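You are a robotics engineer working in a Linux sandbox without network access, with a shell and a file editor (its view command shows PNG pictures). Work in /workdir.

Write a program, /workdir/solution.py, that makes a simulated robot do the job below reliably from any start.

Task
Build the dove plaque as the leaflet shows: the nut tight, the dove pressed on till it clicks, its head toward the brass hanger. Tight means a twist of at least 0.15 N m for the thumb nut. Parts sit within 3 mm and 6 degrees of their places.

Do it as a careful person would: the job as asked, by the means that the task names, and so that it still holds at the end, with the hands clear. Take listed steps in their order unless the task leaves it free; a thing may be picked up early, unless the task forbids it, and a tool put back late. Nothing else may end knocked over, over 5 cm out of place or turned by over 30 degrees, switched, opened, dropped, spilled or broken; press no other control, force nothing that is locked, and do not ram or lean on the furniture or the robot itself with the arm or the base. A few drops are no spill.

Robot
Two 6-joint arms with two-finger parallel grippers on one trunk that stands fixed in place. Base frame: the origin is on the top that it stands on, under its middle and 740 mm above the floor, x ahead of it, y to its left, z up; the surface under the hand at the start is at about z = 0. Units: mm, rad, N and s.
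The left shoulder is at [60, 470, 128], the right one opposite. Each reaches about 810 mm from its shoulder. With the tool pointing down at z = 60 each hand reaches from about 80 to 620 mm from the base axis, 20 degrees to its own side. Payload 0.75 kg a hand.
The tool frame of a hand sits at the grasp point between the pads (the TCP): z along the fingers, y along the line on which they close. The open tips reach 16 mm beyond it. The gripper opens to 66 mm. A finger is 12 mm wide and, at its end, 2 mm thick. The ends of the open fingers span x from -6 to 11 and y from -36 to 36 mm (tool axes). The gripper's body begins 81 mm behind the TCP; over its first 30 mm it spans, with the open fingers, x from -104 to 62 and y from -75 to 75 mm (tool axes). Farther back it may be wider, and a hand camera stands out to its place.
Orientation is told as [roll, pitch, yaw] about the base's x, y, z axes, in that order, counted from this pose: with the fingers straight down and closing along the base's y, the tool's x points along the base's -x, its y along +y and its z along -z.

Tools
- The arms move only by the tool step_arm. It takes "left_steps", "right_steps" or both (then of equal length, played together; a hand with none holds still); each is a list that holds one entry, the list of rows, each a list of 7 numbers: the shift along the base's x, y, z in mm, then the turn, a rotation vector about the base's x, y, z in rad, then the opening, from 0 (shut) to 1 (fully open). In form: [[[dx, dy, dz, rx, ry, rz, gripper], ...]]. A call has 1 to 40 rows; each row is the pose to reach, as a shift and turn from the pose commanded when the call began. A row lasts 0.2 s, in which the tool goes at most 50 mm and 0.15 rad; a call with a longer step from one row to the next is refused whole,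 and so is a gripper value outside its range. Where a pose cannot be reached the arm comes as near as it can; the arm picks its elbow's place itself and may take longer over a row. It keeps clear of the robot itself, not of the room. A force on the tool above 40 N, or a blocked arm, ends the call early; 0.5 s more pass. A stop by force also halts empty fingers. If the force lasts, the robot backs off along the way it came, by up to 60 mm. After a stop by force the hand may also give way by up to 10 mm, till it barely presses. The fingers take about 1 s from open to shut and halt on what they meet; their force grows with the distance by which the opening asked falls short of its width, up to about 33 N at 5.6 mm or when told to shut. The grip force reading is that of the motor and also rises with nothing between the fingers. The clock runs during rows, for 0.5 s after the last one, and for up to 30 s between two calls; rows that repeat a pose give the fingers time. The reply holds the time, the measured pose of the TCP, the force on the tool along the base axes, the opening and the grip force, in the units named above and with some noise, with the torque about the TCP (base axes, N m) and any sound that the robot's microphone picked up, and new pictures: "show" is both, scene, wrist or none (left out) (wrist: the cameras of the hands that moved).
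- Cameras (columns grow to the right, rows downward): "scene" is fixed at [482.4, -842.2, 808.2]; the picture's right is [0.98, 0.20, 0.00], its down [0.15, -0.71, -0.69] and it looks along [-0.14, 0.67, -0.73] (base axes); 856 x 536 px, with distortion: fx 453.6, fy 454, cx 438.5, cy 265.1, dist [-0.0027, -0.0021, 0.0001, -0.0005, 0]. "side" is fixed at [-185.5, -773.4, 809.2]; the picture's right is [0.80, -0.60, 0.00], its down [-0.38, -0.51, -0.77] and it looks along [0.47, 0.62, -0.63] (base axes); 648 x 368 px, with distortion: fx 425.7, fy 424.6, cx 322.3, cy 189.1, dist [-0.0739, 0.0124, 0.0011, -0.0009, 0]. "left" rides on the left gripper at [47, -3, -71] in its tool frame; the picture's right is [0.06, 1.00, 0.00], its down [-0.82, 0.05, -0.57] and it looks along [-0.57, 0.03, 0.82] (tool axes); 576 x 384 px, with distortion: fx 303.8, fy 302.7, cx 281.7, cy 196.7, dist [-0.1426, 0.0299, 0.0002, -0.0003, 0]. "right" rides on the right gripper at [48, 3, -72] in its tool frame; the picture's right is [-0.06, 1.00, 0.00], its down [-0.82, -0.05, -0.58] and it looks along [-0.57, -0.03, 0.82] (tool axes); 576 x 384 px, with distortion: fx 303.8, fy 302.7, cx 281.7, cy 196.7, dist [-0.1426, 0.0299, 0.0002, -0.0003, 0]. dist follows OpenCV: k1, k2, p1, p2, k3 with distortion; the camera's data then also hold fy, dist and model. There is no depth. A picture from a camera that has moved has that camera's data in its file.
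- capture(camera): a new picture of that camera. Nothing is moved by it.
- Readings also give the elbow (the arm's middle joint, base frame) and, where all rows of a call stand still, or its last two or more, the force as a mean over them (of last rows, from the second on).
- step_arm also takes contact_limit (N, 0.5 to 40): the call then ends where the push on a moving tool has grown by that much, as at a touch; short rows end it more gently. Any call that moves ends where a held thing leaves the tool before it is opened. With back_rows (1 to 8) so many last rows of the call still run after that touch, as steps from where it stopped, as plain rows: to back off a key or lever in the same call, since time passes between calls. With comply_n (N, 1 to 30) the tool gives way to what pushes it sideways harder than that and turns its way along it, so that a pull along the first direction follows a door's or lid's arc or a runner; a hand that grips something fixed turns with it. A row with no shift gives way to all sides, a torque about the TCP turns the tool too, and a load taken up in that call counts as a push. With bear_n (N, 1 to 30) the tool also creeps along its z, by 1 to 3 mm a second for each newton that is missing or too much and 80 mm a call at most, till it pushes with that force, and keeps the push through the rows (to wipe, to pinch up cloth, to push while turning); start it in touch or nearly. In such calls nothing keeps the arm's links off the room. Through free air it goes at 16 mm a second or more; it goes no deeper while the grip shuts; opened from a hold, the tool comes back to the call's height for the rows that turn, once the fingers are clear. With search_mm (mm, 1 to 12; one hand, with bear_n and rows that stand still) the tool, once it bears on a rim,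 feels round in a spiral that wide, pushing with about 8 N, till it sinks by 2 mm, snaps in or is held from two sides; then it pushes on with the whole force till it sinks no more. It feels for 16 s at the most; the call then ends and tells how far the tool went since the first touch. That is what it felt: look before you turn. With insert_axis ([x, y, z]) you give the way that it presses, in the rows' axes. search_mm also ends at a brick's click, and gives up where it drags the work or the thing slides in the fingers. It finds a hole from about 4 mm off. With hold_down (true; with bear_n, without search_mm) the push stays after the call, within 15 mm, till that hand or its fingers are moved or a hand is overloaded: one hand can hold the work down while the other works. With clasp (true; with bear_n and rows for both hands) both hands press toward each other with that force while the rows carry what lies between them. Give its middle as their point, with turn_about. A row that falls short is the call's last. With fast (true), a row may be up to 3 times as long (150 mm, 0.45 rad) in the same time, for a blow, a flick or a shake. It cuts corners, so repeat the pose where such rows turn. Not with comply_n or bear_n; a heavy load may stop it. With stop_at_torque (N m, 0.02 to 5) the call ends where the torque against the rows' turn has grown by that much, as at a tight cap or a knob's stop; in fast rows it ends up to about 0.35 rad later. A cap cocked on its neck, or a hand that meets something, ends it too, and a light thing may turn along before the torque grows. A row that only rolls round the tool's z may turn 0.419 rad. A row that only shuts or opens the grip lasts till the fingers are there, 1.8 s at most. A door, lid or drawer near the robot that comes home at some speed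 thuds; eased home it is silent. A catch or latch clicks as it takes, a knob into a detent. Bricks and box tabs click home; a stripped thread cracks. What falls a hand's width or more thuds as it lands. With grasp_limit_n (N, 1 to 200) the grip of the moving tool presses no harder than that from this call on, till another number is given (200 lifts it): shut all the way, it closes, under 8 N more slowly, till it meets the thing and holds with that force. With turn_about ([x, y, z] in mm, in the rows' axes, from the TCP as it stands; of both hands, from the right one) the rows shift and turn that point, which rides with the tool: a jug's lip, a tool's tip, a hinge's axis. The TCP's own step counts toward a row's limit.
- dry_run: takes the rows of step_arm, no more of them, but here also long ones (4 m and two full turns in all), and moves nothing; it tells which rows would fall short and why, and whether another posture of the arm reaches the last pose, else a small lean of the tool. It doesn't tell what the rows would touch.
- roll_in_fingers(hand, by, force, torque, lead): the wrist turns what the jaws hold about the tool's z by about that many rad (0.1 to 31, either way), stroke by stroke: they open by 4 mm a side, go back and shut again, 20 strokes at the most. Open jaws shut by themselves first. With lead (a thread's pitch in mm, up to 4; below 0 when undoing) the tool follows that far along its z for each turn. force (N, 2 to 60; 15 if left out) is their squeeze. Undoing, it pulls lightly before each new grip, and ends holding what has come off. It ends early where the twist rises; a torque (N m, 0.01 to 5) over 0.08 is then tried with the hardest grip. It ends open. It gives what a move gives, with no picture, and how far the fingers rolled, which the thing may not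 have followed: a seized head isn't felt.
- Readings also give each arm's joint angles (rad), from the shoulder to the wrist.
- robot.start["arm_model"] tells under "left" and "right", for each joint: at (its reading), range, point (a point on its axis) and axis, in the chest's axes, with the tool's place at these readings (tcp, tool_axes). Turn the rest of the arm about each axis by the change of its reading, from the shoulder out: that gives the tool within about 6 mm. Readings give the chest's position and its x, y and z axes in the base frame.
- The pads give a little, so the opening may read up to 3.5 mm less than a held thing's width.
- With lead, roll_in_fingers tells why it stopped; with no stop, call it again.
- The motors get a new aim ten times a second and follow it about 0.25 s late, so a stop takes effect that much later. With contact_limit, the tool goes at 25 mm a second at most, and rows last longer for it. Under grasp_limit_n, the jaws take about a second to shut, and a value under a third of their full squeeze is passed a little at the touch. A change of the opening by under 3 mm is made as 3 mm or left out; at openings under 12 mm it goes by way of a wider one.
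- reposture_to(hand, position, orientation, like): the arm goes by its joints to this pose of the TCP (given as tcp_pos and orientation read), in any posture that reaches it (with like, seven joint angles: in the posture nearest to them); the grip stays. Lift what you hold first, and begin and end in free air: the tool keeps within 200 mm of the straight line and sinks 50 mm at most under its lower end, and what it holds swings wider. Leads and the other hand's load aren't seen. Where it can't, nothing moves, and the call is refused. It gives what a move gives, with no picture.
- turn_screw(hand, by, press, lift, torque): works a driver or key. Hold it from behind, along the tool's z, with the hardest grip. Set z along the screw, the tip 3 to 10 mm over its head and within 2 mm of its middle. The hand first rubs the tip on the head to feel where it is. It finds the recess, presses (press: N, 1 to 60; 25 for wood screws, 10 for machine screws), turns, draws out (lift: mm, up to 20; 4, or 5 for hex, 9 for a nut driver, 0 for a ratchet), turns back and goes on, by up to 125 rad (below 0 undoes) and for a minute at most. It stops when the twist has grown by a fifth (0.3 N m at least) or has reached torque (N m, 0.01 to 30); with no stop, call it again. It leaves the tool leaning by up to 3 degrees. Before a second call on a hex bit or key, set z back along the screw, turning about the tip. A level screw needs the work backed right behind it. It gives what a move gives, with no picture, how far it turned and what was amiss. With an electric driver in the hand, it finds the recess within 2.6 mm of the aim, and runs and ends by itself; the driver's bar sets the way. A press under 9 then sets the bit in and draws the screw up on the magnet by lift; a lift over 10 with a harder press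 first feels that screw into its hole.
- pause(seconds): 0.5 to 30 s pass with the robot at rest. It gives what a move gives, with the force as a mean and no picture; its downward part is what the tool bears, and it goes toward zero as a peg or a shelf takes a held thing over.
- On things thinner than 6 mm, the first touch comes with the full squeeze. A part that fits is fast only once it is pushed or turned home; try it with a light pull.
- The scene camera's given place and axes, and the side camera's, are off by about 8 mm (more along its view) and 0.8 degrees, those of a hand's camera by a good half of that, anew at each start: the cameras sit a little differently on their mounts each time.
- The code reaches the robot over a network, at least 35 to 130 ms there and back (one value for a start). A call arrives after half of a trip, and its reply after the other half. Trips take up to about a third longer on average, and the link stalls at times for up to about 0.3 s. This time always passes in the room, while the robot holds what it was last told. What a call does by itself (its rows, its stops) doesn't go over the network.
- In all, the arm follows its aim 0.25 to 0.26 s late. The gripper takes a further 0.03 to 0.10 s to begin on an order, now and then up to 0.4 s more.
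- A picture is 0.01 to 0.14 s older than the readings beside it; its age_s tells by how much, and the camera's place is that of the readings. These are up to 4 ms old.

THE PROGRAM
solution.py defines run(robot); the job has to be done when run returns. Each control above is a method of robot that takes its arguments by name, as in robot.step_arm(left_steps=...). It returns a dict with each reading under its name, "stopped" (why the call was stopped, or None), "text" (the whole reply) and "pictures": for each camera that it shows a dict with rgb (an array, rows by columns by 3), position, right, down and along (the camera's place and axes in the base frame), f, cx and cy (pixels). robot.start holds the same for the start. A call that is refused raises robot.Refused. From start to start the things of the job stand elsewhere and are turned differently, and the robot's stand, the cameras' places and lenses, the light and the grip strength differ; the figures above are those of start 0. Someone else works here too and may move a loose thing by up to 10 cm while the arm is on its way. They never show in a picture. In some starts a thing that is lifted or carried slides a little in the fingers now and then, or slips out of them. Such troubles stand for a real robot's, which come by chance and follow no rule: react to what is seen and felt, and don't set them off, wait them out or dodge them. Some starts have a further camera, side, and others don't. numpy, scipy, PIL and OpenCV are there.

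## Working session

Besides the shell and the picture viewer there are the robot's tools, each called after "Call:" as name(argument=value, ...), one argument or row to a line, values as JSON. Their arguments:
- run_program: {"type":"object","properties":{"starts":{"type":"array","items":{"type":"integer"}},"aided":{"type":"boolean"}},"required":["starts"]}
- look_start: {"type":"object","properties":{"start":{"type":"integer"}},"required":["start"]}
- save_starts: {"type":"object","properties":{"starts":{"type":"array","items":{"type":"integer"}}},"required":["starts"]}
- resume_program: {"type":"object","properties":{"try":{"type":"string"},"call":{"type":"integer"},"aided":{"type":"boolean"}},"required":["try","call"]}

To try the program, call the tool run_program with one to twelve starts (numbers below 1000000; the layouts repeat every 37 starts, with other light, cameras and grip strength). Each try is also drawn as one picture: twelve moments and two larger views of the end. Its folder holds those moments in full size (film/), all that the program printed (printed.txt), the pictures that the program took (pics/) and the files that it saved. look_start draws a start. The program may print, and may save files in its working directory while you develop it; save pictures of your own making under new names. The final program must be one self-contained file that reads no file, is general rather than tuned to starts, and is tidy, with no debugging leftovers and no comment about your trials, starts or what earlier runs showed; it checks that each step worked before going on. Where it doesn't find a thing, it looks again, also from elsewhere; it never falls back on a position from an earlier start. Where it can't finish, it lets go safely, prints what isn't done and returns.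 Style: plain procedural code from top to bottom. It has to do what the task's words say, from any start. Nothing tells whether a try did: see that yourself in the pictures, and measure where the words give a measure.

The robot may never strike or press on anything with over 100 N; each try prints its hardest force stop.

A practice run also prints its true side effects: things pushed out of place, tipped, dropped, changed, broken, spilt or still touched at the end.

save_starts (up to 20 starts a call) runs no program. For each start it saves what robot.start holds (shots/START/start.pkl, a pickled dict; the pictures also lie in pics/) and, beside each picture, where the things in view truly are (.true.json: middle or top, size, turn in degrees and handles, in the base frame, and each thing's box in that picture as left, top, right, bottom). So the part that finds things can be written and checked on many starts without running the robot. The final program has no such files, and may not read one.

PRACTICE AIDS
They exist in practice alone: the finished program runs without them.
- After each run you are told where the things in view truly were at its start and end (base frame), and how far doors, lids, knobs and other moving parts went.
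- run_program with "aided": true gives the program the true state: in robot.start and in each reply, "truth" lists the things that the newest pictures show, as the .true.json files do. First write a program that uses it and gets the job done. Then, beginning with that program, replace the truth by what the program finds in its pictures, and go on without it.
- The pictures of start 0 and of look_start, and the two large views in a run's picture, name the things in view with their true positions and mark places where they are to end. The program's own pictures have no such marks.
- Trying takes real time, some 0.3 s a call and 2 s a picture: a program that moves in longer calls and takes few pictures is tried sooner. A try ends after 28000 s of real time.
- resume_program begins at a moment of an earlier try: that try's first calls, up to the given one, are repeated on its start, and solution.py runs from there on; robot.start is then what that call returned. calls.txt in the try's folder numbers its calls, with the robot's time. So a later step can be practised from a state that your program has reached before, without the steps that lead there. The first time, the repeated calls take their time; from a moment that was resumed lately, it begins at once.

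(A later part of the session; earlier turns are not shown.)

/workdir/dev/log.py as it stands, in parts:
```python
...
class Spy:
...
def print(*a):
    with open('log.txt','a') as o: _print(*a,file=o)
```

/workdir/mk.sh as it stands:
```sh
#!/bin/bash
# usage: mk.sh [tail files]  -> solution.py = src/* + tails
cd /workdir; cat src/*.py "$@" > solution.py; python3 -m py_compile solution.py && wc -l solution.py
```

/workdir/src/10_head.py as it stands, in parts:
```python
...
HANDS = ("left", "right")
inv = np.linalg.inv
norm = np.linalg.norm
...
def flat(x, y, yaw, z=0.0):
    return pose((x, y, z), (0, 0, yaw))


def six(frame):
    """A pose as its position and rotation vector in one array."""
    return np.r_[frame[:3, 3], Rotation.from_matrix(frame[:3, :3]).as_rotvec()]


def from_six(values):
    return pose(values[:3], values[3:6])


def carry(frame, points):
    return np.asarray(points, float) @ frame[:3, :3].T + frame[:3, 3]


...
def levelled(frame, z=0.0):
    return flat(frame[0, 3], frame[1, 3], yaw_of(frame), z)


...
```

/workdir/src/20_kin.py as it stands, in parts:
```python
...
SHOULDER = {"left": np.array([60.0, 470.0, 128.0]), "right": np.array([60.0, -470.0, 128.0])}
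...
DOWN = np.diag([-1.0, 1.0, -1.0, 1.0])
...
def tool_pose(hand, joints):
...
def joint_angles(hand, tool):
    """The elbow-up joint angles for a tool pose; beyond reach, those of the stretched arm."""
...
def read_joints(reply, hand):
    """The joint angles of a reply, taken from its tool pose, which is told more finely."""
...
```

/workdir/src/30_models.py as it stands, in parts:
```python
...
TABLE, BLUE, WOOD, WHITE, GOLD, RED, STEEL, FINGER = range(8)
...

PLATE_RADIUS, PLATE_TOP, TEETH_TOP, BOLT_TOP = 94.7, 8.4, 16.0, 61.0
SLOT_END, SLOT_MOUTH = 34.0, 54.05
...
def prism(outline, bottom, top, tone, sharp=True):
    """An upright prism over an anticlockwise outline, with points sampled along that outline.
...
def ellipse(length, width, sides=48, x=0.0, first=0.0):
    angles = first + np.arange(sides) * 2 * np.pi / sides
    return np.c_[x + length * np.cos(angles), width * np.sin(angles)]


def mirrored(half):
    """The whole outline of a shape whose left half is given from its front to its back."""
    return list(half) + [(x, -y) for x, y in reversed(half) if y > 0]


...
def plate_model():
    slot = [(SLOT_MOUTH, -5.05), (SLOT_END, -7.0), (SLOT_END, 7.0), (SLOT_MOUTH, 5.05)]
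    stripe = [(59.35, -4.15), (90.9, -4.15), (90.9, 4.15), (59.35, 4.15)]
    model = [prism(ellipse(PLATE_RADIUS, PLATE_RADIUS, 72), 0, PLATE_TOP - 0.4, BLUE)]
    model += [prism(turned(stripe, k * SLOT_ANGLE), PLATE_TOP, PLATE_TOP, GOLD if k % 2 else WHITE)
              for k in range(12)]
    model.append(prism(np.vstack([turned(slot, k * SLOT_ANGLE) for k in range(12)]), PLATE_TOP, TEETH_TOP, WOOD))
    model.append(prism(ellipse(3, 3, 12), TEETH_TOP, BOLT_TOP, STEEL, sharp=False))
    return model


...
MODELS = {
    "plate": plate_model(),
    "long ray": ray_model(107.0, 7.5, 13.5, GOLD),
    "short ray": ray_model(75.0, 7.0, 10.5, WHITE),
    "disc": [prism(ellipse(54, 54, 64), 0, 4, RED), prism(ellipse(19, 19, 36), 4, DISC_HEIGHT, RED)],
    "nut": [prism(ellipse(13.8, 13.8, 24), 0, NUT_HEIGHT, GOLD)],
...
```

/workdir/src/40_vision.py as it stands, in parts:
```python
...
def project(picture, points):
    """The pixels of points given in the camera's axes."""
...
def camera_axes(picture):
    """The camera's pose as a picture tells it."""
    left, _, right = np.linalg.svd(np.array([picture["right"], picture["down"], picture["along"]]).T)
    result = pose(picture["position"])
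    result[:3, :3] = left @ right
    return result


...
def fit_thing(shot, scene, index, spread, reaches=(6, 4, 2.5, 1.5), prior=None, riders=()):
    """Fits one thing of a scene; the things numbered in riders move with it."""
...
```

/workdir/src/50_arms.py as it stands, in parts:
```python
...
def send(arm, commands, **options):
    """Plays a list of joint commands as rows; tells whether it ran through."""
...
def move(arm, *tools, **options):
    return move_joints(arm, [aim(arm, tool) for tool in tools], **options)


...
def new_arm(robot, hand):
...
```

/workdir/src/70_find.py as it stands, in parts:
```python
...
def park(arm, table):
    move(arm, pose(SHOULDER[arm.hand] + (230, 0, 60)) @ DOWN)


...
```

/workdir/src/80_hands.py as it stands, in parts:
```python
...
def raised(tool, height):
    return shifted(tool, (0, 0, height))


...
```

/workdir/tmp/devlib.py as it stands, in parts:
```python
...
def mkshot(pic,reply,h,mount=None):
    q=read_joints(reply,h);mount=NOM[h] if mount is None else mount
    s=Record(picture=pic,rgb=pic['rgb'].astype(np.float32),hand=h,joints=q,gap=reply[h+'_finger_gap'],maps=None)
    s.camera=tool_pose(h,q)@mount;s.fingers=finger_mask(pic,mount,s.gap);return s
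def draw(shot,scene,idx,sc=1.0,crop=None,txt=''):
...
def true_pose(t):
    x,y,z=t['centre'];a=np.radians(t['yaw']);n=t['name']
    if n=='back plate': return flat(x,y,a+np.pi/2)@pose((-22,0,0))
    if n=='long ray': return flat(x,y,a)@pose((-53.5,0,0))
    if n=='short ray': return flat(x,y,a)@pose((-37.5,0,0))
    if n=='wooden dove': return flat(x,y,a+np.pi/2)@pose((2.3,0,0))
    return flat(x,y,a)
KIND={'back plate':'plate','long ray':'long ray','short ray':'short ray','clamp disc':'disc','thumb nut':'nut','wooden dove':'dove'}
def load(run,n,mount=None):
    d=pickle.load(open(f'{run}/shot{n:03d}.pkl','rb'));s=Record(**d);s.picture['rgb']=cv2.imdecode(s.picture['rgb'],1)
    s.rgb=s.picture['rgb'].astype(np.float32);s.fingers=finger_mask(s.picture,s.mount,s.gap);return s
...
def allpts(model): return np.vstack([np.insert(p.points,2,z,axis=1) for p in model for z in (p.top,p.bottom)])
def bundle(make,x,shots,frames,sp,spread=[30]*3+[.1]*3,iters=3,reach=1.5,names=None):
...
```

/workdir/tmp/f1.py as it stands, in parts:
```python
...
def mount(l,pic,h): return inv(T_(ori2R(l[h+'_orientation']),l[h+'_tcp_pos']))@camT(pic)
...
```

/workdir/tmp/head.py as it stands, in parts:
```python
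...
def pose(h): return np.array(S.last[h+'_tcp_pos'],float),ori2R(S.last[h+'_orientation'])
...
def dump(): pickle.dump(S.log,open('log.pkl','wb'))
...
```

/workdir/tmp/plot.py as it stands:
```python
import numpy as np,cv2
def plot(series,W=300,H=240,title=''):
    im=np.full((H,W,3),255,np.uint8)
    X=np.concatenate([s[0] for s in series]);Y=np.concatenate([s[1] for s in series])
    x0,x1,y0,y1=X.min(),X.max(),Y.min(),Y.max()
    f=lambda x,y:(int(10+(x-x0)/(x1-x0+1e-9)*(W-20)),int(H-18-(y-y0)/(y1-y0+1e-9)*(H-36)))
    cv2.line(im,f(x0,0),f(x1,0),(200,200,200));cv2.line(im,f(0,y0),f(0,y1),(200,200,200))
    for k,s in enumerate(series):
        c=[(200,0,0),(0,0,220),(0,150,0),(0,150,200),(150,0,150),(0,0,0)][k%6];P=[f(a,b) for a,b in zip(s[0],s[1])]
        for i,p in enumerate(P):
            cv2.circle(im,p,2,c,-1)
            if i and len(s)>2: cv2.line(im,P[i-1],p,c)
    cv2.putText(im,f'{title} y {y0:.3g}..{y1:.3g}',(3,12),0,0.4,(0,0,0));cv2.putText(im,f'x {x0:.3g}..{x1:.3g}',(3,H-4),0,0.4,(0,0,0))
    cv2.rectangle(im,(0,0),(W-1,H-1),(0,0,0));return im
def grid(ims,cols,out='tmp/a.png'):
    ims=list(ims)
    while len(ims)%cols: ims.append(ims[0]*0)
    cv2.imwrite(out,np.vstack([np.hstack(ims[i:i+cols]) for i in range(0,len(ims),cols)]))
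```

View /workdir/tmp/a.png

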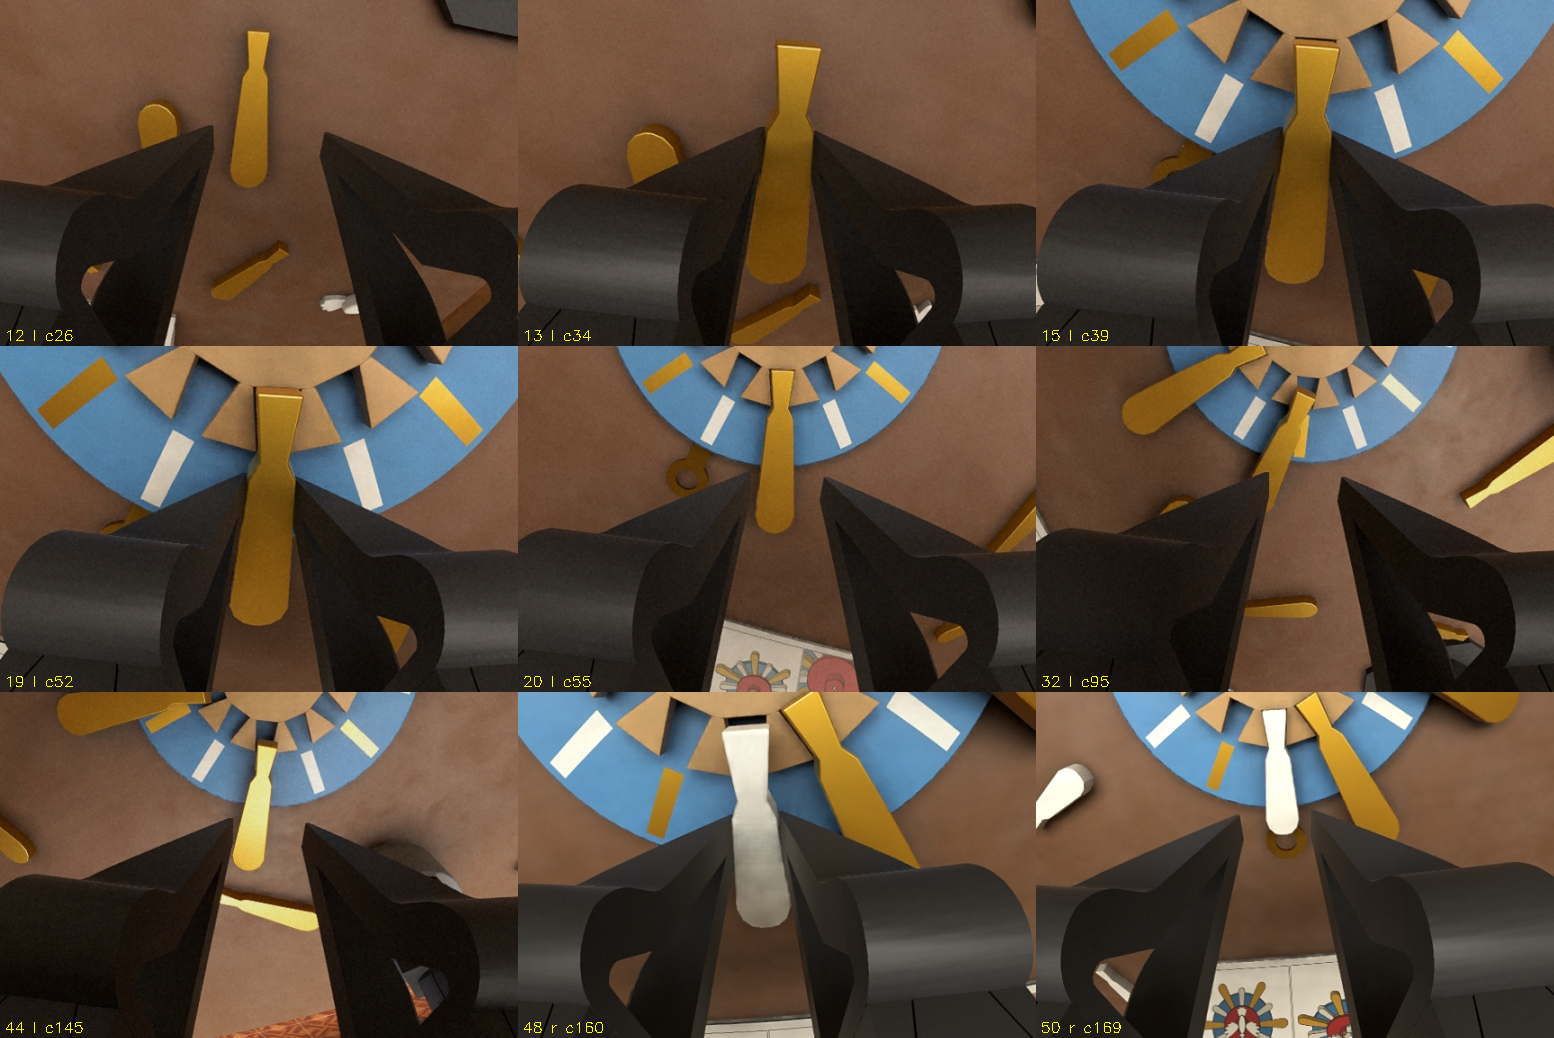

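```bash
cd /workdir
cat > dev/exp5.py <<'EOF'

def run(robot):
    robot=Spy(robot)
    arms=[new_arm(robot,h) for h in HANDS]
    rng=np.random.default_rng(2)
    for arm in arms: park(arm,None)
    for arm,s in zip(arms,(1,-1)):
        def P(r,a,z,roll): return pose(SHOULDER[arm.hand]*(1,1,0),(0,0,a))@pose((r,0,z))@DOWN@flat(0,0,roll)
        for k in range(6):
            if not move(arm,raised(arm.tool,20*(-1)**k),contact_limit=0.5): break
        roll=0
        for k in range(16):
            roll=np.clip(roll+rng.uniform(-1.5,1.5),-2.9,2.9);r=rng.uniform(200,560);a=s*rng.uniform(0.9,1.4)
            move(arm,P(r,a,rng.uniform(110,150),roll))
            move(arm,P(r,a,70,roll))
            if k%4==0:
                for j in (1,2,4):
                    q=arm.joints+arm.lead
                    for d in ([8,16,24,16,0,-16,-32,-40,-48,-56,-64] if j==1 else [10,20,10,0,-10,-20,-30,0]):
                        send(arm,[q+np.eye(6)[j]*d/1000])
        park(arm,None)
EOF
./mk.sh dev/log.py dev/exp5.py
```

```text
880 solution.py
```

Call:
run_program(
  starts=[27,0,9],
  aided=true,
)

```text
start 27: the program ran to its end; ended at 273 s after 286 calls; force stops 0; side effects: none; picture: runs/012_start27/film.png
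truly, at the start (base frame, mm): back plate middle [236.0, -13.0, 31.0], turned -102.0 degrees; long ray middle [48.0, 105.0, 6.0], turned -145.0 degrees; long ray middle [80.0, 329.0, 6.0], turned -26.0 degrees; long ray middle [235.0, 318.0, 6.0], turned 1.0 degrees; long ray middle [369.0, 138.0, 6.0], turned -150.0 degrees; long ray middle [401.0, 325.0, 6.0], turned -36.0 degrees; long ray middle [281.0, 254.0, 6.0], turned 177.0 degrees; short ray middle [340.0, -177.0, 6.0], turned -18.0 degrees; short ray middle [-44.0, -158.0, 6.0], turned -52.0 degrees; short ray middle [325.0, -451.0, 6.0], turned 83.0 degrees; short ray middle [252.0, -186.0, 6.0], turned 105.0 degrees; short ray middle [33.0, -346.0, 6.0], turned -11.0 degrees; short ray middle [472.0, -285.0, 6.0], turned 2.0 degrees; clamp disc middle [209.0, -371.0, 9.0], turned 97.0 degrees; thumb nut middle [160.0, -248.0, 6.0], turned -113.0 degrees; wooden dove middle [446.0, 464.0, 9.0], turned 23.0 degrees
truly, at the end (base frame, mm): back plate middle [236.0, -13.0, 31.0], turned -102.0 degrees; long ray middle [48.0, 105.0, 6.0], turned -145.0 degrees; long ray middle [80.0, 329.0, 6.0], turned -26.0 degrees; long ray middle [235.0, 318.0, 6.0], turned 1.0 degrees; long ray middle [369.0, 138.0, 6.0], turned -150.0 degrees; long ray middle [401.0, 325.0, 6.0], turned -36.0 degrees; long ray middle [281.0, 254.0, 6.0], turned 177.0 degrees; short ray middle [340.0, -177.0, 6.0], turned -18.0 degrees; short ray middle [-44.0, -158.0, 6.0], turned -52.0 degrees; short ray middle [325.0, -451.0, 6.0], turned 83.0 degrees; short ray middle [252.0, -186.0, 6.0], turned 105.0 degrees; short ray middle [33.0, -346.0, 6.0], turned -11.0 degrees; short ray middle [472.0, -285.0, 6.0], turned 2.0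 degrees; clamp disc middle [209.0, -371.0, 9.0], turned 97.0 degrees; thumb nut middle [160.0, -248.0, 6.0], turned -113.0 degrees; wooden dove middle [446.0, 464.0, 9.0], turned 23.0 degrees

start 0: the program ran to its end; ended at 288 s after 286 calls; force stops 0; side effects: none; picture: runs/012_start0/film.png
truly, at the start (base frame, mm): back plate middle [394.0, 15.0, 31.0], turned -100.0 degrees; long ray middle [169.0, 149.0, 6.0], turned -10.0 degrees; long ray middle [513.0, 484.0, 6.0], turned 20.0 degrees; long ray middle [170.0, 253.0, 6.0], turned -124.0 degrees; long ray middle [392.0, 180.0, 6.0], turned -164.0 degrees; long ray middle [365.0, 297.0, 6.0], turned 161.0 degrees; long ray middle [502.0, 340.0, 6.0], turned -115.0 degrees; short ray middle [336.0, -285.0, 6.0], turned -13.0 degrees; short ray middle [290.0, -160.0, 6.0], turned -61.0 degrees; short ray middle [195.0, -183.0, 6.0], turned -179.0 degrees; short ray middle [301.0, -358.0, 6.0], turned 112.0 degrees; short ray middle [542.0, -207.0, 6.0], turned -98.0 degrees; short ray middle [193.0, -372.0, 6.0], turned -4.0 degrees; clamp disc middle [362.0, -502.0, 9.0], turned -45.0 degrees; thumb nut middle [378.0, -224.0, 6.0], turned -165.0 degrees; wooden dove middle [346.0, 426.0, 9.0], turned -44.0 degrees
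truly, at the end (base frame, mm): back plate middle [394.0, 15.0, 31.0], turned -100.0 degrees; long ray middle [169.0, 149.0, 6.0], turned -10.0 degrees; long ray middle [513.0, 484.0, 6.0], turned 20.0 degrees; long ray middle [170.0, 253.0, 6.0], turned -124.0 degrees; long ray middle [392.0, 180.0, 6.0], turned -164.0 degrees; long ray middle [365.0, 297.0, 6.0], turned 161.0 degrees; long ray middle [502.0, 340.0, 6.0], turned -115.0 degrees; short ray middle [336.0, -285.0, 6.0], turned -13.0 degrees; short ray middle [290.0, -160.0, 6.0], turned -61.0 degrees; short ray middle [195.0, -183.0, 6.0], turned -179.0 degrees; short ray middle [301.0, -358.0, 6.0], turned 112.0 degrees; short ray middle [542.0, -207.0, 6.0], turned -98.0 degrees; short ray middle [193.0, -372.0, 6.0], turned -4.0 degrees; clamp disc middle [362.0, -502.0, 9.0], turned -45.0 degrees; thumb nut middle [378.0, -224.0, 6.0], turned -165.0 degrees; wooden dove middle [346.0, 426.0, 9.0], turned -44.0 degrees

start 9: the program ran to its end; ended at 280 s after 286 calls; force stops 0; side effects: none; picture: runs/012_start9/film.png
truly, at the start (base frame, mm): back plate middle [378.0, 37.0, 31.0], turned -79.0 degrees; long ray middle [240.0, 238.0, 6.0], turned -44.0 degrees; long ray middle [80.0, 126.0, 6.0], turned -55.0 degrees; long ray middle [72.0, 323.0, 6.0], turned 23.0 degrees; long ray middle [361.0, 192.0, 6.0], turned 12.0 degrees; long ray middle [356.0, 305.0, 6.0], turned 98.0 degrees; long ray middle [451.0, 244.0, 6.0], turned -94.0 degrees; short ray middle [203.0, -314.0, 6.0], turned -34.0 degrees; short ray middle [176.0, -80.0, 6.0], turned 28.0 degrees; short ray middle [275.0, -184.0, 6.0], turned 101.0 degrees; short ray middle [181.0, 43.0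, 6.0], turned 117.0 degrees; short ray middle [497.0, -216.0, 6.0], turned -97.0 degrees; short ray middle [355.0, -144.0, 6.0], turned -13.0 degrees; clamp disc middle [639.0, -305.0, 9.0], turned -129.0 degrees; thumb nut middle [340.0, -209.0, 6.0], turned 135.0 degrees; wooden dove middle [429.0, 387.0, 9.0], turned 96.0 degrees
truly, at the end (base frame, mm): back plate middle [378.0, 37.0, 31.0], turned -79.0 degrees; long ray middle [240.0, 238.0, 6.0], turned -44.0 degrees; long ray middle [80.0, 126.0, 6.0], turned -55.0 degrees; long ray middle [72.0, 323.0, 6.0], turned 23.0 degrees; long ray middle [361.0, 192.0, 6.0], turned 12.0 degrees; long ray middle [356.0, 305.0, 6.0], turned 98.0 degrees; long ray middle [451.0, 244.0, 6.0], turned -94.0 degrees; short ray middle [203.0, -314.0, 6.0], turned -34.0 degrees; short ray middle [176.0, -80.0, 6.0], turned 28.0 degrees; short ray middle [275.0, -184.0, 6.0], turned 101.0 degrees; short ray middle [181.0, 43.0, 6.0], turned 117.0 degrees; short ray middle [497.0, -216.0, 6.0], turned -97.0 degrees; short ray middle [355.0, -144.0, 6.0], turned -13.0 degrees; clamp disc middle [639.0, -305.0, 9.0], turned -129.0 degrees; thumb nut middle [340.0, -209.0, 6.0], turned 135.0 degrees; wooden dove middle [429.0, 387.0, 9.0], turned 96.0 degrees
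```

```bash
cd /workdir && cat >> tmp/devlib.py <<'EOF'
def calls(run):
    out=[]
    with open(run+'/calls.pkl','rb') as f:
        while True:
            try: out.append(pickle.load(f))
            except EOFError: return out
def track(run,h):
    C=calls(run);T=tool_pose(h,read_joints(C[0][2],h));out=[(0,joint_angles(h,T),read_joints(C[0][2],h),C[0][2],0)]
    for i,(n,kw,r) in enumerate(C):
        if h+'_steps' not in kw: continue
        row=kw[h+'_steps'][0][-1];T=T.copy();T[:3,3]+=row[:3];T[:3,:3]=pose(turn=row[3:6])[:3,:3]@T[:3,:3]
        if r['stopped']: T=tool_pose(h,read_joints(r,h))
        out.append((i,joint_angles(h,T),read_joints(r,h),r,len(kw[h+'_steps'][0])))
    return out
EOF
cat runs/012_*/log.txt | cut -c1-220; cat > tmp/e6.py <<'EOF'
exec(open('tmp/devlib.py').read())
np.set_printoptions(precision=0)
t=track('runs/012_start27','right')
for a,b in list(zip(t,t[1:]))[:48]: print(b[0],b[4],'r %.0f'%norm(tool_pose('right',b[2])[:2,3]-SHOULDER['right'][:2]),'dq',np.round(1000*(b[2]-a[2])).astype(int),'lag',np.round(1000*(b[1]-b[2])).astype(int),b[3]['right_contact_force'],'S' if b[3]['stopped'] else '')
EOF
python3 tmp/e6.py
```

```text
  [call 3 step_arm STOPPED: stopped in row 1 (left hand): the force on the tool changed by as much as was asked; the commanded pose now lies on the row's line, as far along as the tool got ]
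  [call 145 step_arm STOPPED: stopped in row 1 (right hand): the force on the tool changed by as much as was asked; the commanded pose now lies on the row's line, as far along as the tool got ]
  [call 3 step_arm STOPPED: stopped in row 1 (left hand): the force on the tool changed by as much as was asked; the commanded pose now lies on the row's line, as far along as the tool got ]
  [call 145 step_arm STOPPED: stopped in row 1 (right hand): the force on the tool changed by as much as was asked; the commanded pose now lies on the row's line, as far along as the tool got ]
  [call 3 step_arm STOPPED: stopped in row 1 (left hand): the force on the tool changed by as much as was asked; the commanded pose now lies on the row's line, as far along as the tool got ]
  [call 145 step_arm STOPPED: stopped in row 1 (right hand): the force on the tool changed by as much as was asked; the commanded pose now lies on the row's line, as far along as the tool got ]
2 12 r 231 dq [-1088  -847  1211    16  -371 -1093] lag [ 15 -15  35 -16 -36  20] [10.3, 0.1, 4.8] 
145 1 r 230 dq [-3 -2  4 -2  0 -1] lag [0 0 0 0 0 0] [0.1, 0.4, -0.1] S
146 12 r 501 dq [ -930   974  -957    -5     4 -1415] lag [ -2 -11   3 -12 -13  -5] [-12.2, 16.6, -4.8] 
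147 2 r 497 dq [  -3    5  136   -7 -155   -9] lag [  1 -13  28 -14 -29   4] [3.1, -2.8, 5.7] 
148 1 r 496 dq [ -1  -2  16   0 -18   0] lag [  2  -4  12 -14 -11   4] [2.9, -3.1, 6.7] 
149 1 r 494 dq [ 0  9  4  1 -2  0] lag [  2  -5   9 -15  -9   3] [0.1, 1.8, 3.3] 
150 1 r 494 dq [ 1  6  1 -1 -1  1] lag [  2  -4   8 -14  -8   2] [4.2, -2.9, 5.2] 
151 1 r 494 dq [ 0  1 -2  0  2  0] lag [  2 -13   9 -14 -10   3] [-0.6, 0.9, 2.5] 
152 1 r 494 dq [0 0 1 0 0 0] lag [  2 -28   8 -14  -9   3] [4.9, -6.6, -1.0] 
153 1 r 494 dq [ 0  0  0 -1  0  0] lag [  2 -43   6 -13  -9   3] [5.3, -7.4, -4.5] 
154 1 r 495 dq [  0 -13  -1   2   2   0] lag [  2 -45   6 -15 -10   3] [8.9, -10.6, -2.3] 
155 1 r 494 dq [ 0 -3  1 -2  2  1] lag [  2 -50   4 -13 -12   3] [0.4, -1.3, -7.5] 
156 1 r 495 dq [  0 -10  -1   3   1  -1] lag [  2 -47   4 -16 -12   4] [5.9, -6.7, -4.0] 
157 1 r 495 dq [ -1 -10   1  -1  -2  -2] lag [  3 -45   2 -14 -10   6] [6.9, -8.4, -3.4] 
158 1 r 496 dq [-1 -7 -1  3  1  0] lag [  4 -45   3 -17 -10   5] [6.8, -8.6, -1.8] 
159 1 r 496 dq [ 1 -2  0 -3  0  0] lag [  3 -43  13 -14 -10   5] [11.3, -14.2, -0.6] 
160 1 r 493 dq [-1 -1 13  0 -2 -1] lag [  4 -42  10 -14  -8   6] [10.3, -15.1, 1.0] 
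161 1 r 493 dq [ 0  1 -2  2  4  2] lag [  3 -43   2 -17 -12   5] [2.8, -5.9, -3.2] 
162 1 r 494 dq [ 0  0 -7 -3  1 -1] lag [  3 -43  -1 -14 -13   6] [-2.9, 3.0, -7.3] 
163 1 r 498 dq [  0  -1 -13   3   0   1] lag [  4 -41   1 -17 -14   5] [-2.7, 5.7, -7.5] 
164 1 r 500 dq [-1  1 -9 -2  3 -1] lag [  5 -42   1 -16 -17   6] [-3.0, 4.0, -5.9] 
165 1 r 504 dq [  1   0 -16   1  -1   1] lag [  4 -42   6 -17 -16   5] [-0.4, 0.8, -5.5] 
166 1 r 498 dq [ 1  0 26 -4 -4  2] lag [  2 -43  11 -13 -12   3] [11.8, -17.3, 1.4] 
167 1 r 496 dq [0 0 3 0 4 0] lag [  3 -43   8 -13  -6   3] [10.5, -15.2, -1.8] 
168 1 r 495 dq [ 0 -4  4 -2  2  1] lag [  2 -39   4 -11   2   2] [11.8, -15.7, -1.8] 
169 1 r 494 dq [-1  0  1  5  4 -2] lag [  3 -39   3 -16 -12   4] [5.4, -6.2, -2.5] 
170 1 r 496 dq [  0   0   1  -3 -11   1] lag [  3 -39   2 -13 -12   4] [8.0, -11.7, -1.1] 
171 1 r 497 dq [ 0  1 -4  3  0  0] lag [  3 -40   6 -16 -22   4] [1.3, -3.2, -3.0] 
172 1 r 499 dq [  0  -2   4  -3 -14   2] lag [  3 -38   3 -13 -18   3] [-0.1, -1.4, -3.2] 
173 1 r 501 dq [ 0  1 -2  2 -9  1] lag [  3 -40   5 -15 -20   2] [1.4, -1.3, -2.8] 
174 1 r 498 dq [ 0 -1  2  0 11 -4] lag [  3 -39   3 -14   0   6] [5.2, -9.5, -2.9] 
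175 4 r 423 dq [-200 -299  232    0   81  -36] lag [  0 -37   5 -13   1   6] [6.3, -14.1, 1.8] 
176 3 r 422 dq [   3   84  158    1 -230   10] lag [  6   2  11 -15 -17  15] [1.6, -3.4, 6.3] 
177 7 r 408 dq [ -43 -102  -53  -22  162  771] lag [ -6 -35 -10  -8   4   6] [-1.0, 1.3, -8.7] 
178 3 r 406 dq [ -16   51  132    7 -197  -16] lag [ -4   6   4 -10  -4   2] [0.9, -2.8, 5.1] 
179 11 r 282 dq [ -26 -446  326  -10  149 1407] lag [ -9 -20   6   7   3  -5] [4.6, -12.4, -0.1] 
180 2 r 281 dq [  -7   77  158   22 -263  -11] lag [-10  13   4   9  -8 -17] [0.3, -0.9, 5.9] 
181 9 r 306 dq [ -122    -6  -242    15   272 -1383] lag [ -7 -19 -16  -4   4 -11] [0.6, 1.2, -8.7] 
182 2 r 307 dq [  -6   89  147    8 -254  -12] lag [  0   8   6 -16 -13   8] [1.5, -1.7, 5.8] 
183 1 r 306 dq [ -2   6   8   1 -11  -1] lag [  2  10  -1 -17  -2   9] [1.7, -2.4, 7.3] 
184 1 r 306 dq [ 0 13 -1 -4  0  1] lag [  2   5   0 -14  -1   9] [-0.5, 2.0, 2.7] 
185 1 r 306 dq [ 0  1  0  0 -1  0] lag [  1  12   0 -14   0   8] [1.3, -2.6, 7.3] 
186 1 r 306 dq [0 0 0 0 0 0] lag [  2   4   0 -14   0   9] [0.9, -0.8, 2.4] 
187 1 r 306 dq [ 0  0  1 -3 -1  1] lag [  2 -11  -1 -11   1   7] [-0.1, -7.0, -1.8] 
188 1 r 306 dq [ 0 -7  0  2  1  0] lag [  2 -20  -1 -13   0   8] [3.5, -11.6, -2.3] 
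189 1 r 307 dq [  0 -23   0  -2   3   0] lag [  2 -13  -1 -11  -3   8] [2.2, -13.7, -2.2] 
190 1 r 307 dq [ 0 -4  1  1 -2 -1] lag [  2 -17  -2 -12  -1   8] [2.5, -11.0, -1.9] 
191 1 r 307 dq [ 1 -2 -1 -1  1  2] lag [  1 -24  -1 -11  -2   6] [1.8, -6.3, -6.0] 
```

```bash
cd /workdir && cat > tmp/e7.py <<'EOF'
exec(open('tmp/devlib.py').read())
np.set_printoptions(precision=1)
def jac(h,q):
    T=tool_pose(h,q);return np.array([np.r_[(tool_pose(h,q+d)[:3,3]-T[:3,3])/1000,six(tool_pose(h,q+d)@inv(T))[3:]]*1e5 for d in np.eye(6)*1e-5])
for run in ('runs/012_start27','runs/012_start0','runs/012_start9'):
  for h in HANDS:
    t=track(run,h);k=max(i for i,x in enumerate(t) if x[3]['stopped'])+1;t=t[k:]
    Q=np.array([x[2] for x in t]);TC=[tool_pose(h,x[1]) for x in t]
    tau=np.array([jac(h,x[2])@np.r_[x[3][h+'_contact_force'],x[3][h+'_moment']] for x in t])
    def lagf(x):
        L=[]
        for T,q in zip(TC,Q):
            T=T.copy();T[:3,3]+=x[:3];T[:3,:3]=T[:3,:3]@pose(turn=x[3:6])[:3,:3];L.append(joint_angles(h,T)-q)
        return 1000*np.array(L)
    def res(x):
        L=lagf(x);c=(L*tau).sum(0)/(tau*tau).sum(0);return (L-c*tau).ravel()
    s=least_squares(res,np.zeros(6),x_scale=[1]*3+[.003]*3);L=lagf(s.x);c=(L*tau).sum(0)/(tau*tau).sum(0)
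    print(run[9:],h[0],'init',s.x*[1,1,1,1e3,1e3,1e3],'mrad/Nm',c,'res',(L-c*tau).std(0),'lag sd',L.std(0),'tau sd',np.round(tau.std(0),2).tolist())
    pickle.dump((Q,L,tau,[x[4] for x in t]),open(f'tmp/lag_{run[14:]}{h[0]}.pkl','wb'))
EOF
python3 tmp/e7.py
```

```text
start27 l init [ -0.7   2.1   0.7  -0.4 -18.   -1.4] mrad/Nm [-3.4 -8.3 -2.  -0.1  2.4  2.1] res [ 3.4 13.9  6.3  4.6  8.3  4.7] lag sd [ 3.5 17.2  9.1  4.6  7.8  4.7] tau sd [0.3, 1.57, 2.44, 0.14, 1.39, 0.03]
start27 r init [  1.8  -1.2  -0.   -4.9 -13.3   0.8] mrad/Nm [-1.5 -6.8 -0.9 -0.7  2.  -3.9] res [ 2.8 14.2  7.   3.   8.5  4.4] lag sd [ 2.9 16.4  8.4  3.   7.6  4.4] tau sd [0.28, 1.52, 2.64, 0.15, 1.54, 0.03]
start0 l init [  2.6  -0.5  -2.9  -1.9 -24.3  -3.7] mrad/Nm [-1.3 -9.  -1.2 -2.4  2.  -5.4] res [ 3.  15.5  6.3  4.7  7.3  5.1] lag sd [ 3.1 18.2  7.9  4.7  6.7  5.1] tau sd [0.27, 1.47, 2.57, 0.13, 1.58, 0.03]
start0 r init [  2.4  -1.2  -0.4  -0.5 -17.1  -0.6] mrad/Nm [ -2.2  -7.5  -1.   -1.5   2.5 -38.3] res [ 3.6 13.5  7.5  2.8  8.3  5.3] lag sd [ 3.6 15.9  8.8  2.8  7.4  5.5] tau sd [0.28, 1.49, 2.57, 0.16, 1.49, 0.03]
start9 l init [ -0.2   0.9   0.5  -0.8 -22.5  -2.4] mrad/Nm [ -5.9  -8.5  -0.8   9.6   2.1 -58.9] res [ 3.3 14.5  5.3  4.6  7.2  4.5] lag sd [ 3.6 17.6  6.5  4.8  6.3  4.9] tau sd [0.29, 1.48, 2.34, 0.14, 1.41, 0.03]
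start9 r init [  1.4  -1.1  -0.9  -0.3 -12.8  -0.9] mrad/Nm [-2.8 -9.7 -1.2 -1.7  2.8  3.5] res [ 2.2 13.9  6.7  2.6  8.3  3.6] lag sd [ 2.3 16.9  8.1  2.6  7.3  3.6] tau sd [0.3, 1.35, 2.2, 0.14, 1.33, 0.03]
```

```bash
cd /workdir && cat > tmp/e8.py <<'EOF'
exec(open('tmp/devlib.py').read())
np.set_printoptions(precision=1)
for run in ('runs/012_start27','runs/012_start0','runs/012_start9','runs/011_start27'):
  for h in HANDS:
    t=track(run,h)
    if '012' in run: k=max(i for i,x in enumerate(t) if x[3]['stopped'])+1;t=t[k:]
    else: t=[x for x in t if x[0]<178]
    Q=np.array([x[2] for x in t]);TC=[tool_pose(h,x[1]) for x in t][1:];dq=np.diff(Q,axis=0);Q=Q[1:];N=np.array([x[4] for x in t])[1:]
    r=np.array([norm(tool_pose(h,q)[:2,3]-SHOULDER[h][:2]) for q in Q])/1000;fc=np.sin(Q[:,1]+Q[:,2])
    def lagf(x):
        L=[]
        for T,q in zip(TC,Q):
            T=T.copy();T[:3,3]+=x[:3];T[:3,:3]=T[:3,:3]@pose(turn=x[3:6])[:3,:3];L.append(joint_angles(h,T)-q)
        return 1000*np.array(L)
    S=np.sign(dq);V=np.clip(dq/N[:,None]/.05,-1,1);one=np.ones(len(Q))
    F=[np.c_[S[:,0],V[:,0]],np.c_[r,S[:,1],S[:,1]*r,V[:,1]],np.c_[fc,S[:,2],V[:,2]],np.c_[S[:,3],V[:,3],np.sin(Q[:,5])],np.c_[S[:,4],V[:,4],np.cos(Q[:,5])],np.c_[S[:,5],V[:,5]]]
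    U=(abs(dq)>.007)&(N!=11)[:,None]
    def res(x,sh=False):
        L=lagf(x);o=[];txt=''
        for j in range(6):
            c=np.linalg.lstsq(F[j][U[:,j]],L[U[:,j],j],rcond=None)[0];e=L[U[:,j],j]-F[j][U[:,j]]@c;o.append(e);txt+=f' q{j+1}{c} {e.std():.1f}'
        if sh: print(run[9:],h[0],'init',x*[1,1,1,1e3,1e3,1e3],txt)
        return np.r_[np.concatenate(o),x[:3]]
    res(least_squares(res,np.zeros(6),x_scale=[1]*3+[.003]*3).x,True)
    print('   start ori',calls(run)[0][2][h+'_orientation'])
EOF
python3 tmp/e8.py
```

```text
start27 l init [ -0.8   1.3   5.1   4.8 -22.7  -1.8]  q1[ 3.3 -0.8] 2.8 q2[-52.3   1.7  31.2   8.3] 4.1 q3[-9.1  4.1 13.2] 5.0 q4[1.4 8.8 2.3] 2.2 q5[ 1.6 10.8  2.2] 4.1 q6[-0.9  7.3] 3.7
   start ori [0.009, 0.007, 0.0]
start27 r init [  1.5   0.7   3.1  -2.8 -13.3   0.7]  q1[1.4 4.4] 4.7 q2[-49.1   2.6  37.9   1.2] 3.3 q3[-6.4  3.6  9.4] 4.7 q4[-0.7 17.8 -0.5] 4.0 q5[ 4.3  4.5 -0.6] 4.0 q6[-1.6  9.2] 5.0
   start ori [-0.012, 0.007, 0.0]
start0 l init [  2.1  -1.7   1.5   1.7 -25.9  -5.8]  q1[2.8 1.1] 4.3 q2[-51.7   6.5  24.9   4.7] 5.7 q3[-9.7  3.8  8.6] 6.2 q4[-0.7 22.4  5.5] 3.5 q5[0.2 7.9 4. ] 5.2 q6[-0.9  5.7] 4.3
   start ori [0.007, 0.005, 0.0]
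start0 r init [  2.    0.4   3.1   1.7 -17.9   0.1]  q1[-1.   6.5] 5.0 q2[-52.8   3.6  35.7   0.1] 3.7 q3[-6.4  3.6  7.3] 4.7 q4[-0.6 21.2 -1.2] 2.6 q5[ 2.8  2.9 -3.7] 5.7 q6[-0.6  7.6] 6.6
   start ori [-0.014, 0.007, 0.0]
start9 l init [ -1.1   0.2   4.9   3.1 -27.2  -3.5]  q1[2.9 1.3] 1.9 q2[-50.7   3.3  34.    2. ] 2.2 q3[-8.   4.4  5.3] 3.3 q4[1.6 3.2 0.2] 2.4 q5[2.9 3.9 1.3] 3.7 q6[-0.8  7.7] 3.6
   start ori [0.005, 0.009, 0.0]
start9 r init [  0.7   0.6   2.2   1.7 -13.6   1.3]  q1[3.1 3.5] 2.3 q2[-52.2   1.7  34.7   6.4] 2.5 q3[-6.1  3.4  9.4] 4.1 q4[-0.1 18.3 -1.2] 2.1 q5[ 3.9  5.3 -1.2] 4.1 q6[-1.3  8.2] 4.3
   start ori [-0.014, 0.005, 0.0]
start27 l init [ -0.5   0.7   6.9  14.3 -12.7   0.5]  q1[0.8 5.4] 4.4 q2[-50.4  12.1  16.3   1.3] 3.7 q3[-5.7  8.5  3.2] 5.1 q4[-0.5  9.3 -3.4] 2.9 q5[ 0.3  9.5 -3. ] 3.6 q6[-2.   9.2] 3.6
   start ori [0.009, 0.007, 0.0]
start27 r init [  -1.5  -57.    15.8   64.4 -192.3   92.2]  q1[36.6 42.7] 122.3 q2[-240.7  442.5 -647.7 -218.9] 72.6 q3[ 134.5  152.9 -202.9] 132.1 q4[ -61.6  276.4 -140.5] 53.0 q5[ -82.7   80.7 -188.5] 47.6 q6[-67.2 333.3] 373.8
   start ori [-0.012, 0.007, 0.0]
```

```bash
cd /workdir && cat > tmp/e9.py <<'EOF'
exec(open('tmp/devlib.py').read())
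np.set_printoptions(precision=2)
run='runs/011_start27'
for n in list(range(0,30)):
    s=load(run,n);print(n,s.hand[0],six(inv(NOM[s.hand])@inv(tool_pose(s.hand,s.joints))@camera_axes(s.picture))*[1,1,1,1e3,1e3,1e3],s.picture.get('age_s'))
print({k:v for k,v in s.picture.items() if k!='rgb'})
print(calls(run)[40][2]['text'])
EOF
python3 tmp/e9.py
```

```text
0 l [-0.04 -0.31  0.02 -2.74 -0.66 -0.97] 0.024
1 r [-0.08 -0.25 -0.16 -2.3  -1.92 -1.79] 0.035
2 l [-0.19 -0.82 -0.43 -0.85 -0.66 -1.71] 0.047
3 l [ 0.39 -0.18 -0.33 -2.34 -1.92  0.46] 0.042
4 l [ 0.1  -0.07 -0.39  0.93  0.79  0.46] 0.045
5 l [-0.54 -0.33  0.04 -1.93  3.56  0.46] 0.03
6 l [-0.13  0.38  0.03 -1.57  1.53 -0.82] 0.025
7 r [-0.3  -0.31 -0.26  0.62  0.74 -0.77] 0.04
8 r [ 0.13 -0.12 -0.11  0.17 -1.18 -0.98] 0.038
9 r [-0.04 -0.33 -0.14 -2.3  -0.24  1.32] 0.018
10 r [ 0.   -0.33 -0.12 -1.98 -0.77 -2.46] 0.014
11 r [-0.05 -0.04 -0.3   0.34 -2.73 -1.86] 0.045
12 l [-0.55 -0.54 -0.11 -2.15 -0.92  1.24] 0.036
13 l [-0.04  0.29 -0.4  -1.89 -0.07 -0.96] 0.035
14 l [-0.3  -0.18  0.24 -1.41  0.78 -0.24] 0.025
15 l [ 0.11 -0.08  0.12 -2.3   0.32 -1.99] 0.026
16 l [ 0.06 -0.18 -0.08 -2.7   0.19 -1.94] 0.031
17 l [-0.26 -0.1  -0.41 -2.29 -0.63 -0.55] 0.048
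18 l [-0.14  0.08 -0.21 -0.89 -1.46 -1.67] 0.02
19 l [-0.15 -0.28 -0.13 -2.92 -0.26 -0.39] 0.026
20 l [-0.18  0.19 -0.33 -1.51  0.04  0.01] 0.02
21 l [ 0.39 -0.7  -0.43 -4.32 -0.98  1.41] 0.047
22 l [-0.23 -0.15 -0.24 -2.07  0.52  0.2 ] 0.043
23 l [-0.29 -0.32  0.63  0.17 -0.64 -0.68] 0.026
24 l [-0.2  -0.13 -0.06  0.22 -0.34 -1.08] 0.036
25 l [ 0.15 -0.32 -0.13 -0.7  -1.01 -1.76] 0.039
26 l [-0.35  0.2  -0.67  0.05 -0.51 -1.32] 0.045
27 l [-0.28 -0.07  0.19 -1.51  0.28 -0.48] 0.04
28 l [-0.12 -0.2  -0.29 -0.37 -0.81 -0.09] 0.044
29 l [-0.12  0.32 -0.52  0.48 -1.57 -1.5 ] 0.036
{'position': array([220. ,  13. , 117.6]), 'right': array([-0.99,  0.17, -0.02]), 'down': array([0.12, 0.79, 0.6 ]), 'along': array([ 0.12,  0.59, -0.8 ]), 'f': 303.8, 'cx': 281.7, 'cy': 196.7, 'fy': 302.7, 'dist': array([-0.14,  0.03,  0.  , -0.  ,  0.  ]), 'model': 'radial', 'age_s': 0.036}
clock: 66.1
left_tcp_pos: [283.9, 13.9, 31.3]
left_orientation: [0.031, -0.028, 0.256]
left_contact_force: [1.6, -4.8, 5.9]
left_moment: [0.28, 0.23, 0.0]
left_finger_gap: 16.4
left_gripper_force: 33.1
left_joint angles: [1.127, 0.656, 0.0, 1.251, -0.035, 1.262, 1.395]
left_elbow: [159.1, 262.1, 329.9]
right_tcp_pos: [291.2, -469.3, 197.3]
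right_orientation: [-0.001, -0.019, 0.005]
right_contact_force: [10.0, 1.4, 5.5]
right_moment: [-0.07, 0.12, 0.04]
right_finger_gap: 66.0
right_gripper_force: 0.0
right_joint angles: [0.005, -0.431, 0.0, 2.098, -0.002, 1.456, 0.0]
right_elbow: [-11.0, -470.0, 425.0]
left joints allow a turn about the tool's z of: [4.363, -1.571]
chest position: [-0.0, -0.1, 128.0]
chest axes: [[1.0, 0.0, 0.0], [0.0, 1.0, 0.0], [0.0, 0.0, 1.0]]
```

```bash
cd /workdir
python3 - <<'EOF'
s=open('src/30_models.py').read()
s=s.replace("94.7, 8.4, 16.0, 61.0","94.7, 9.2, 16.8, 61.0").replace("PLATE_TOP - 0.4","PLATE_TOP - 0.3")
open('src/30_models.py','w').write(s)
EOF
cat > tmp/b2.py <<'EOF'
exec(open('tmp/devlib.py').read())
L=pickle.load(open('runs/004_start27/log.pkl','rb'))
CAL={'left':([13.7,-12.8,11.8,-43.7,-14.1,-25.3],[0.2,-0.2,-0.5,.003,-.0015,-.0016],0),'right':([24.2,-9.9,1.6,-37.4,-25.5,10.7],[-.4,-1.5,.2,-.0054,.004,.0032],1)}
def S(i):
    tag,h,r,l=L[i];M=load('runs/009_start27',4 if h=='left' else 40).mount@from_six(CAL[h][1]);s=mkshot(r['pictures'][h],l,h,M)
    s.camera=tool_pose(h,s.joints+np.array(CAL[h][0])/1000)@M;s.truth=r['truth'];s.n=i;return s
def collect(kind,idx):
    shots=[];frames=[]
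    for i in idx:
        s=S(i)
        for t in s.truth:
            if KIND[t['name']]!=kind: continue
            T=true_pose(t)
            if norm((inv(s.camera)@T)[:3,3])>300: continue
            f=fit_thing(s,[(MODELS[kind],inv(s.camera)@T)],0,[10,10,.5,.003,.003,.2])
            if f.count>25: shots.append(s);frames.append(inv(s.camera)@levelled(s.camera@f.frame));print(i,'%.2f'%f.share,six(inv(T)@s.camera@f.frame)[[0,1,2,5]],end='; ')
    print();return shots,frames
sp=[10,10,.4,.003,.003,.2]
if __name__=='__main__':
    ims=[]
    def show(kind,m,shots,frames,k):
        for s,F in list(zip(shots,frames))[:k]:
            c=project(s.picture,carry(F,allpts(m).mean(0))).astype(int);c=np.clip(c,(130,100),(446,284))
            ims.append(draw(s,[(m,F)],[0],2,(c[0]-130,c[1]-100,c[0]+130,c[1]+100),f'{s.n}'))
    for kind,idx,x,tone in (('short ray',range(7,11),[75,6.5,20,4.5,26,7,64.5,10.5],WHITE),('long ray',range(17,21),[107,6.5,20,4.5,26,7.5,93.5,13.5],GOLD)):
        def make(x):
            Lg,we,xn,wn,xs,ws,xw,ww=x
            return [prism(mirrored([(xw+(Lg-xw)*np.cos(a),ww*np.sin(a)) for a in np.radians([0,30,60,90])]+[(xs,ws),(xn,wn),(0,we)]),0,12,tone)]
        sh,fr=collect(kind,idx);x=bundle(make,x,sh,fr,1.,sp,names='L we xn wn xs ws xw ww'.split());show(kind,make(x),sh,fr,1)
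    make=lambda x:[prism(ellipse(x[0],x[0],64),0,x[1],RED),prism(ellipse(x[2],x[2],36),x[1],x[3],RED)]
    sh,fr=collect('disc',range(14,17));x=bundle(make,[54,4,19,18],sh,fr,2.,sp,reach=2.5,iters=6,names='R t r h'.split());show('disc',make(x),sh,fr,3)
    make=lambda x:[prism(ellipse(x[0],x[0],24),0,x[1],GOLD)]
    sh,fr=collect('nut',range(11,14));x=bundle(make,[13.8,11],sh,fr,2.,sp,names='R h'.split());show('nut',make(x),sh,fr,2)
    sh,fr=collect('dove',range(21,28));show('dove',MODELS['dove'],sh[::2],fr[::2],2)
    grid(ims,3)
EOF
python3 tmp/b2.py
```

```text
7 0.77 [ 0.07  1.2   0.13 -0.  ]; 7 0.93 [ 7.55 -3.35  0.01  0.01]; 8 0.79 [1.12 0.44 0.13 0.  ]; 8 0.92 [-0.48 -0.09  0.09  0.01]; 9 0.84 [2.98 2.32 0.02 0.  ]; 9 0.99 [ 0.19 -1.36  0.28  0.  ]; 10 0.81 [ 2.89  0.14  0.1  -0.  ]; 10 1.00 [-2.61 -1.11 -0.02  0.  ]; 10 0.87 [ 7.66 -4.52  0.06 -0.  ]; 
rms 0.19 share 0.91
L=76.52(0.27) we=6.46(0.09) xn=20.35(0.33) wn=4.45(0.08) xs=26.26(0.44) ws=7.04(0.08) xw=65.11(0.35) ww=10.59(0.05)
17 0.72 [-0.32 -2.25 -0.19  0.01]; 17 0.91 [ 1.73  1.03 -0.03  0.02]; 17 0.78 [-0.35  2.29  0.02 -0.01]; 18 0.72 [-0.73  1.33 -0.06 -0.02]; 18 0.68 [-0.02 -0.28 -0.19 -0.01]; 18 0.79 [-1.63  1.   -0.03 -0.  ]; 19 0.65 [-0.34 -0.06 -0.36 -0.01]; 19 0.71 [ 0.72  0.28 -0.03  0.  ]; 19 0.95 [-0.23  0.83 -0.26  0.  ]; 20 0.88 [-0.25 -1.47 -0.29  0.  ]; 20 0.97 [ 1.54  1.22 -0.04  0.01]; 20 0.92 [-0.61  0.47 -0.05  0.  ]; 
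rms 0.21 share 0.95
L=107.12(0.22) we=6.03(0.11) xn=19.77(0.37) wn=4.11(0.10) xs=25.86(0.46) ws=7.21(0.08) xw=92.45(0.31) ww=13.20(0.05)
14 0.29 [-0.07 -2.73  3.    0.07]; 15 0.38 [-2.01 -2.05  1.51 -0.03]; 16 0.36 [-1.93 -2.16  0.56 -0.02]; 
rms 0.30 share 0.87
R=55.90(0.13) t=4.18(0.26) r=19.65(0.06) h=16.29(0.27)
11 0.83 [ 1.16  3.76  0.4  -0.04]; 12 0.99 [ 1.11  4.08  0.16 -0.02]; 13 0.93 [ 1.47  4.21 -0.2   0.01]; 
rms 0.25 share 0.91
R=13.99(0.07) h=10.53(0.27)
21 0.42 [-1.27  0.79  0.06  0.02]; 22 0.44 [-2.07  0.96  0.07  0.01]; 23 0.37 [-1.8   0.54  0.07  0.01]; 24 0.51 [-1.36 -0.36  0.17 -0.03]; 25 0.57 [-0.65  0.94  1.03  0.01]; 26 0.45 [0.02 0.21 0.38 0.01]; 27 0.51 [-1.41  1.81  0.22  0.  ]; 
```

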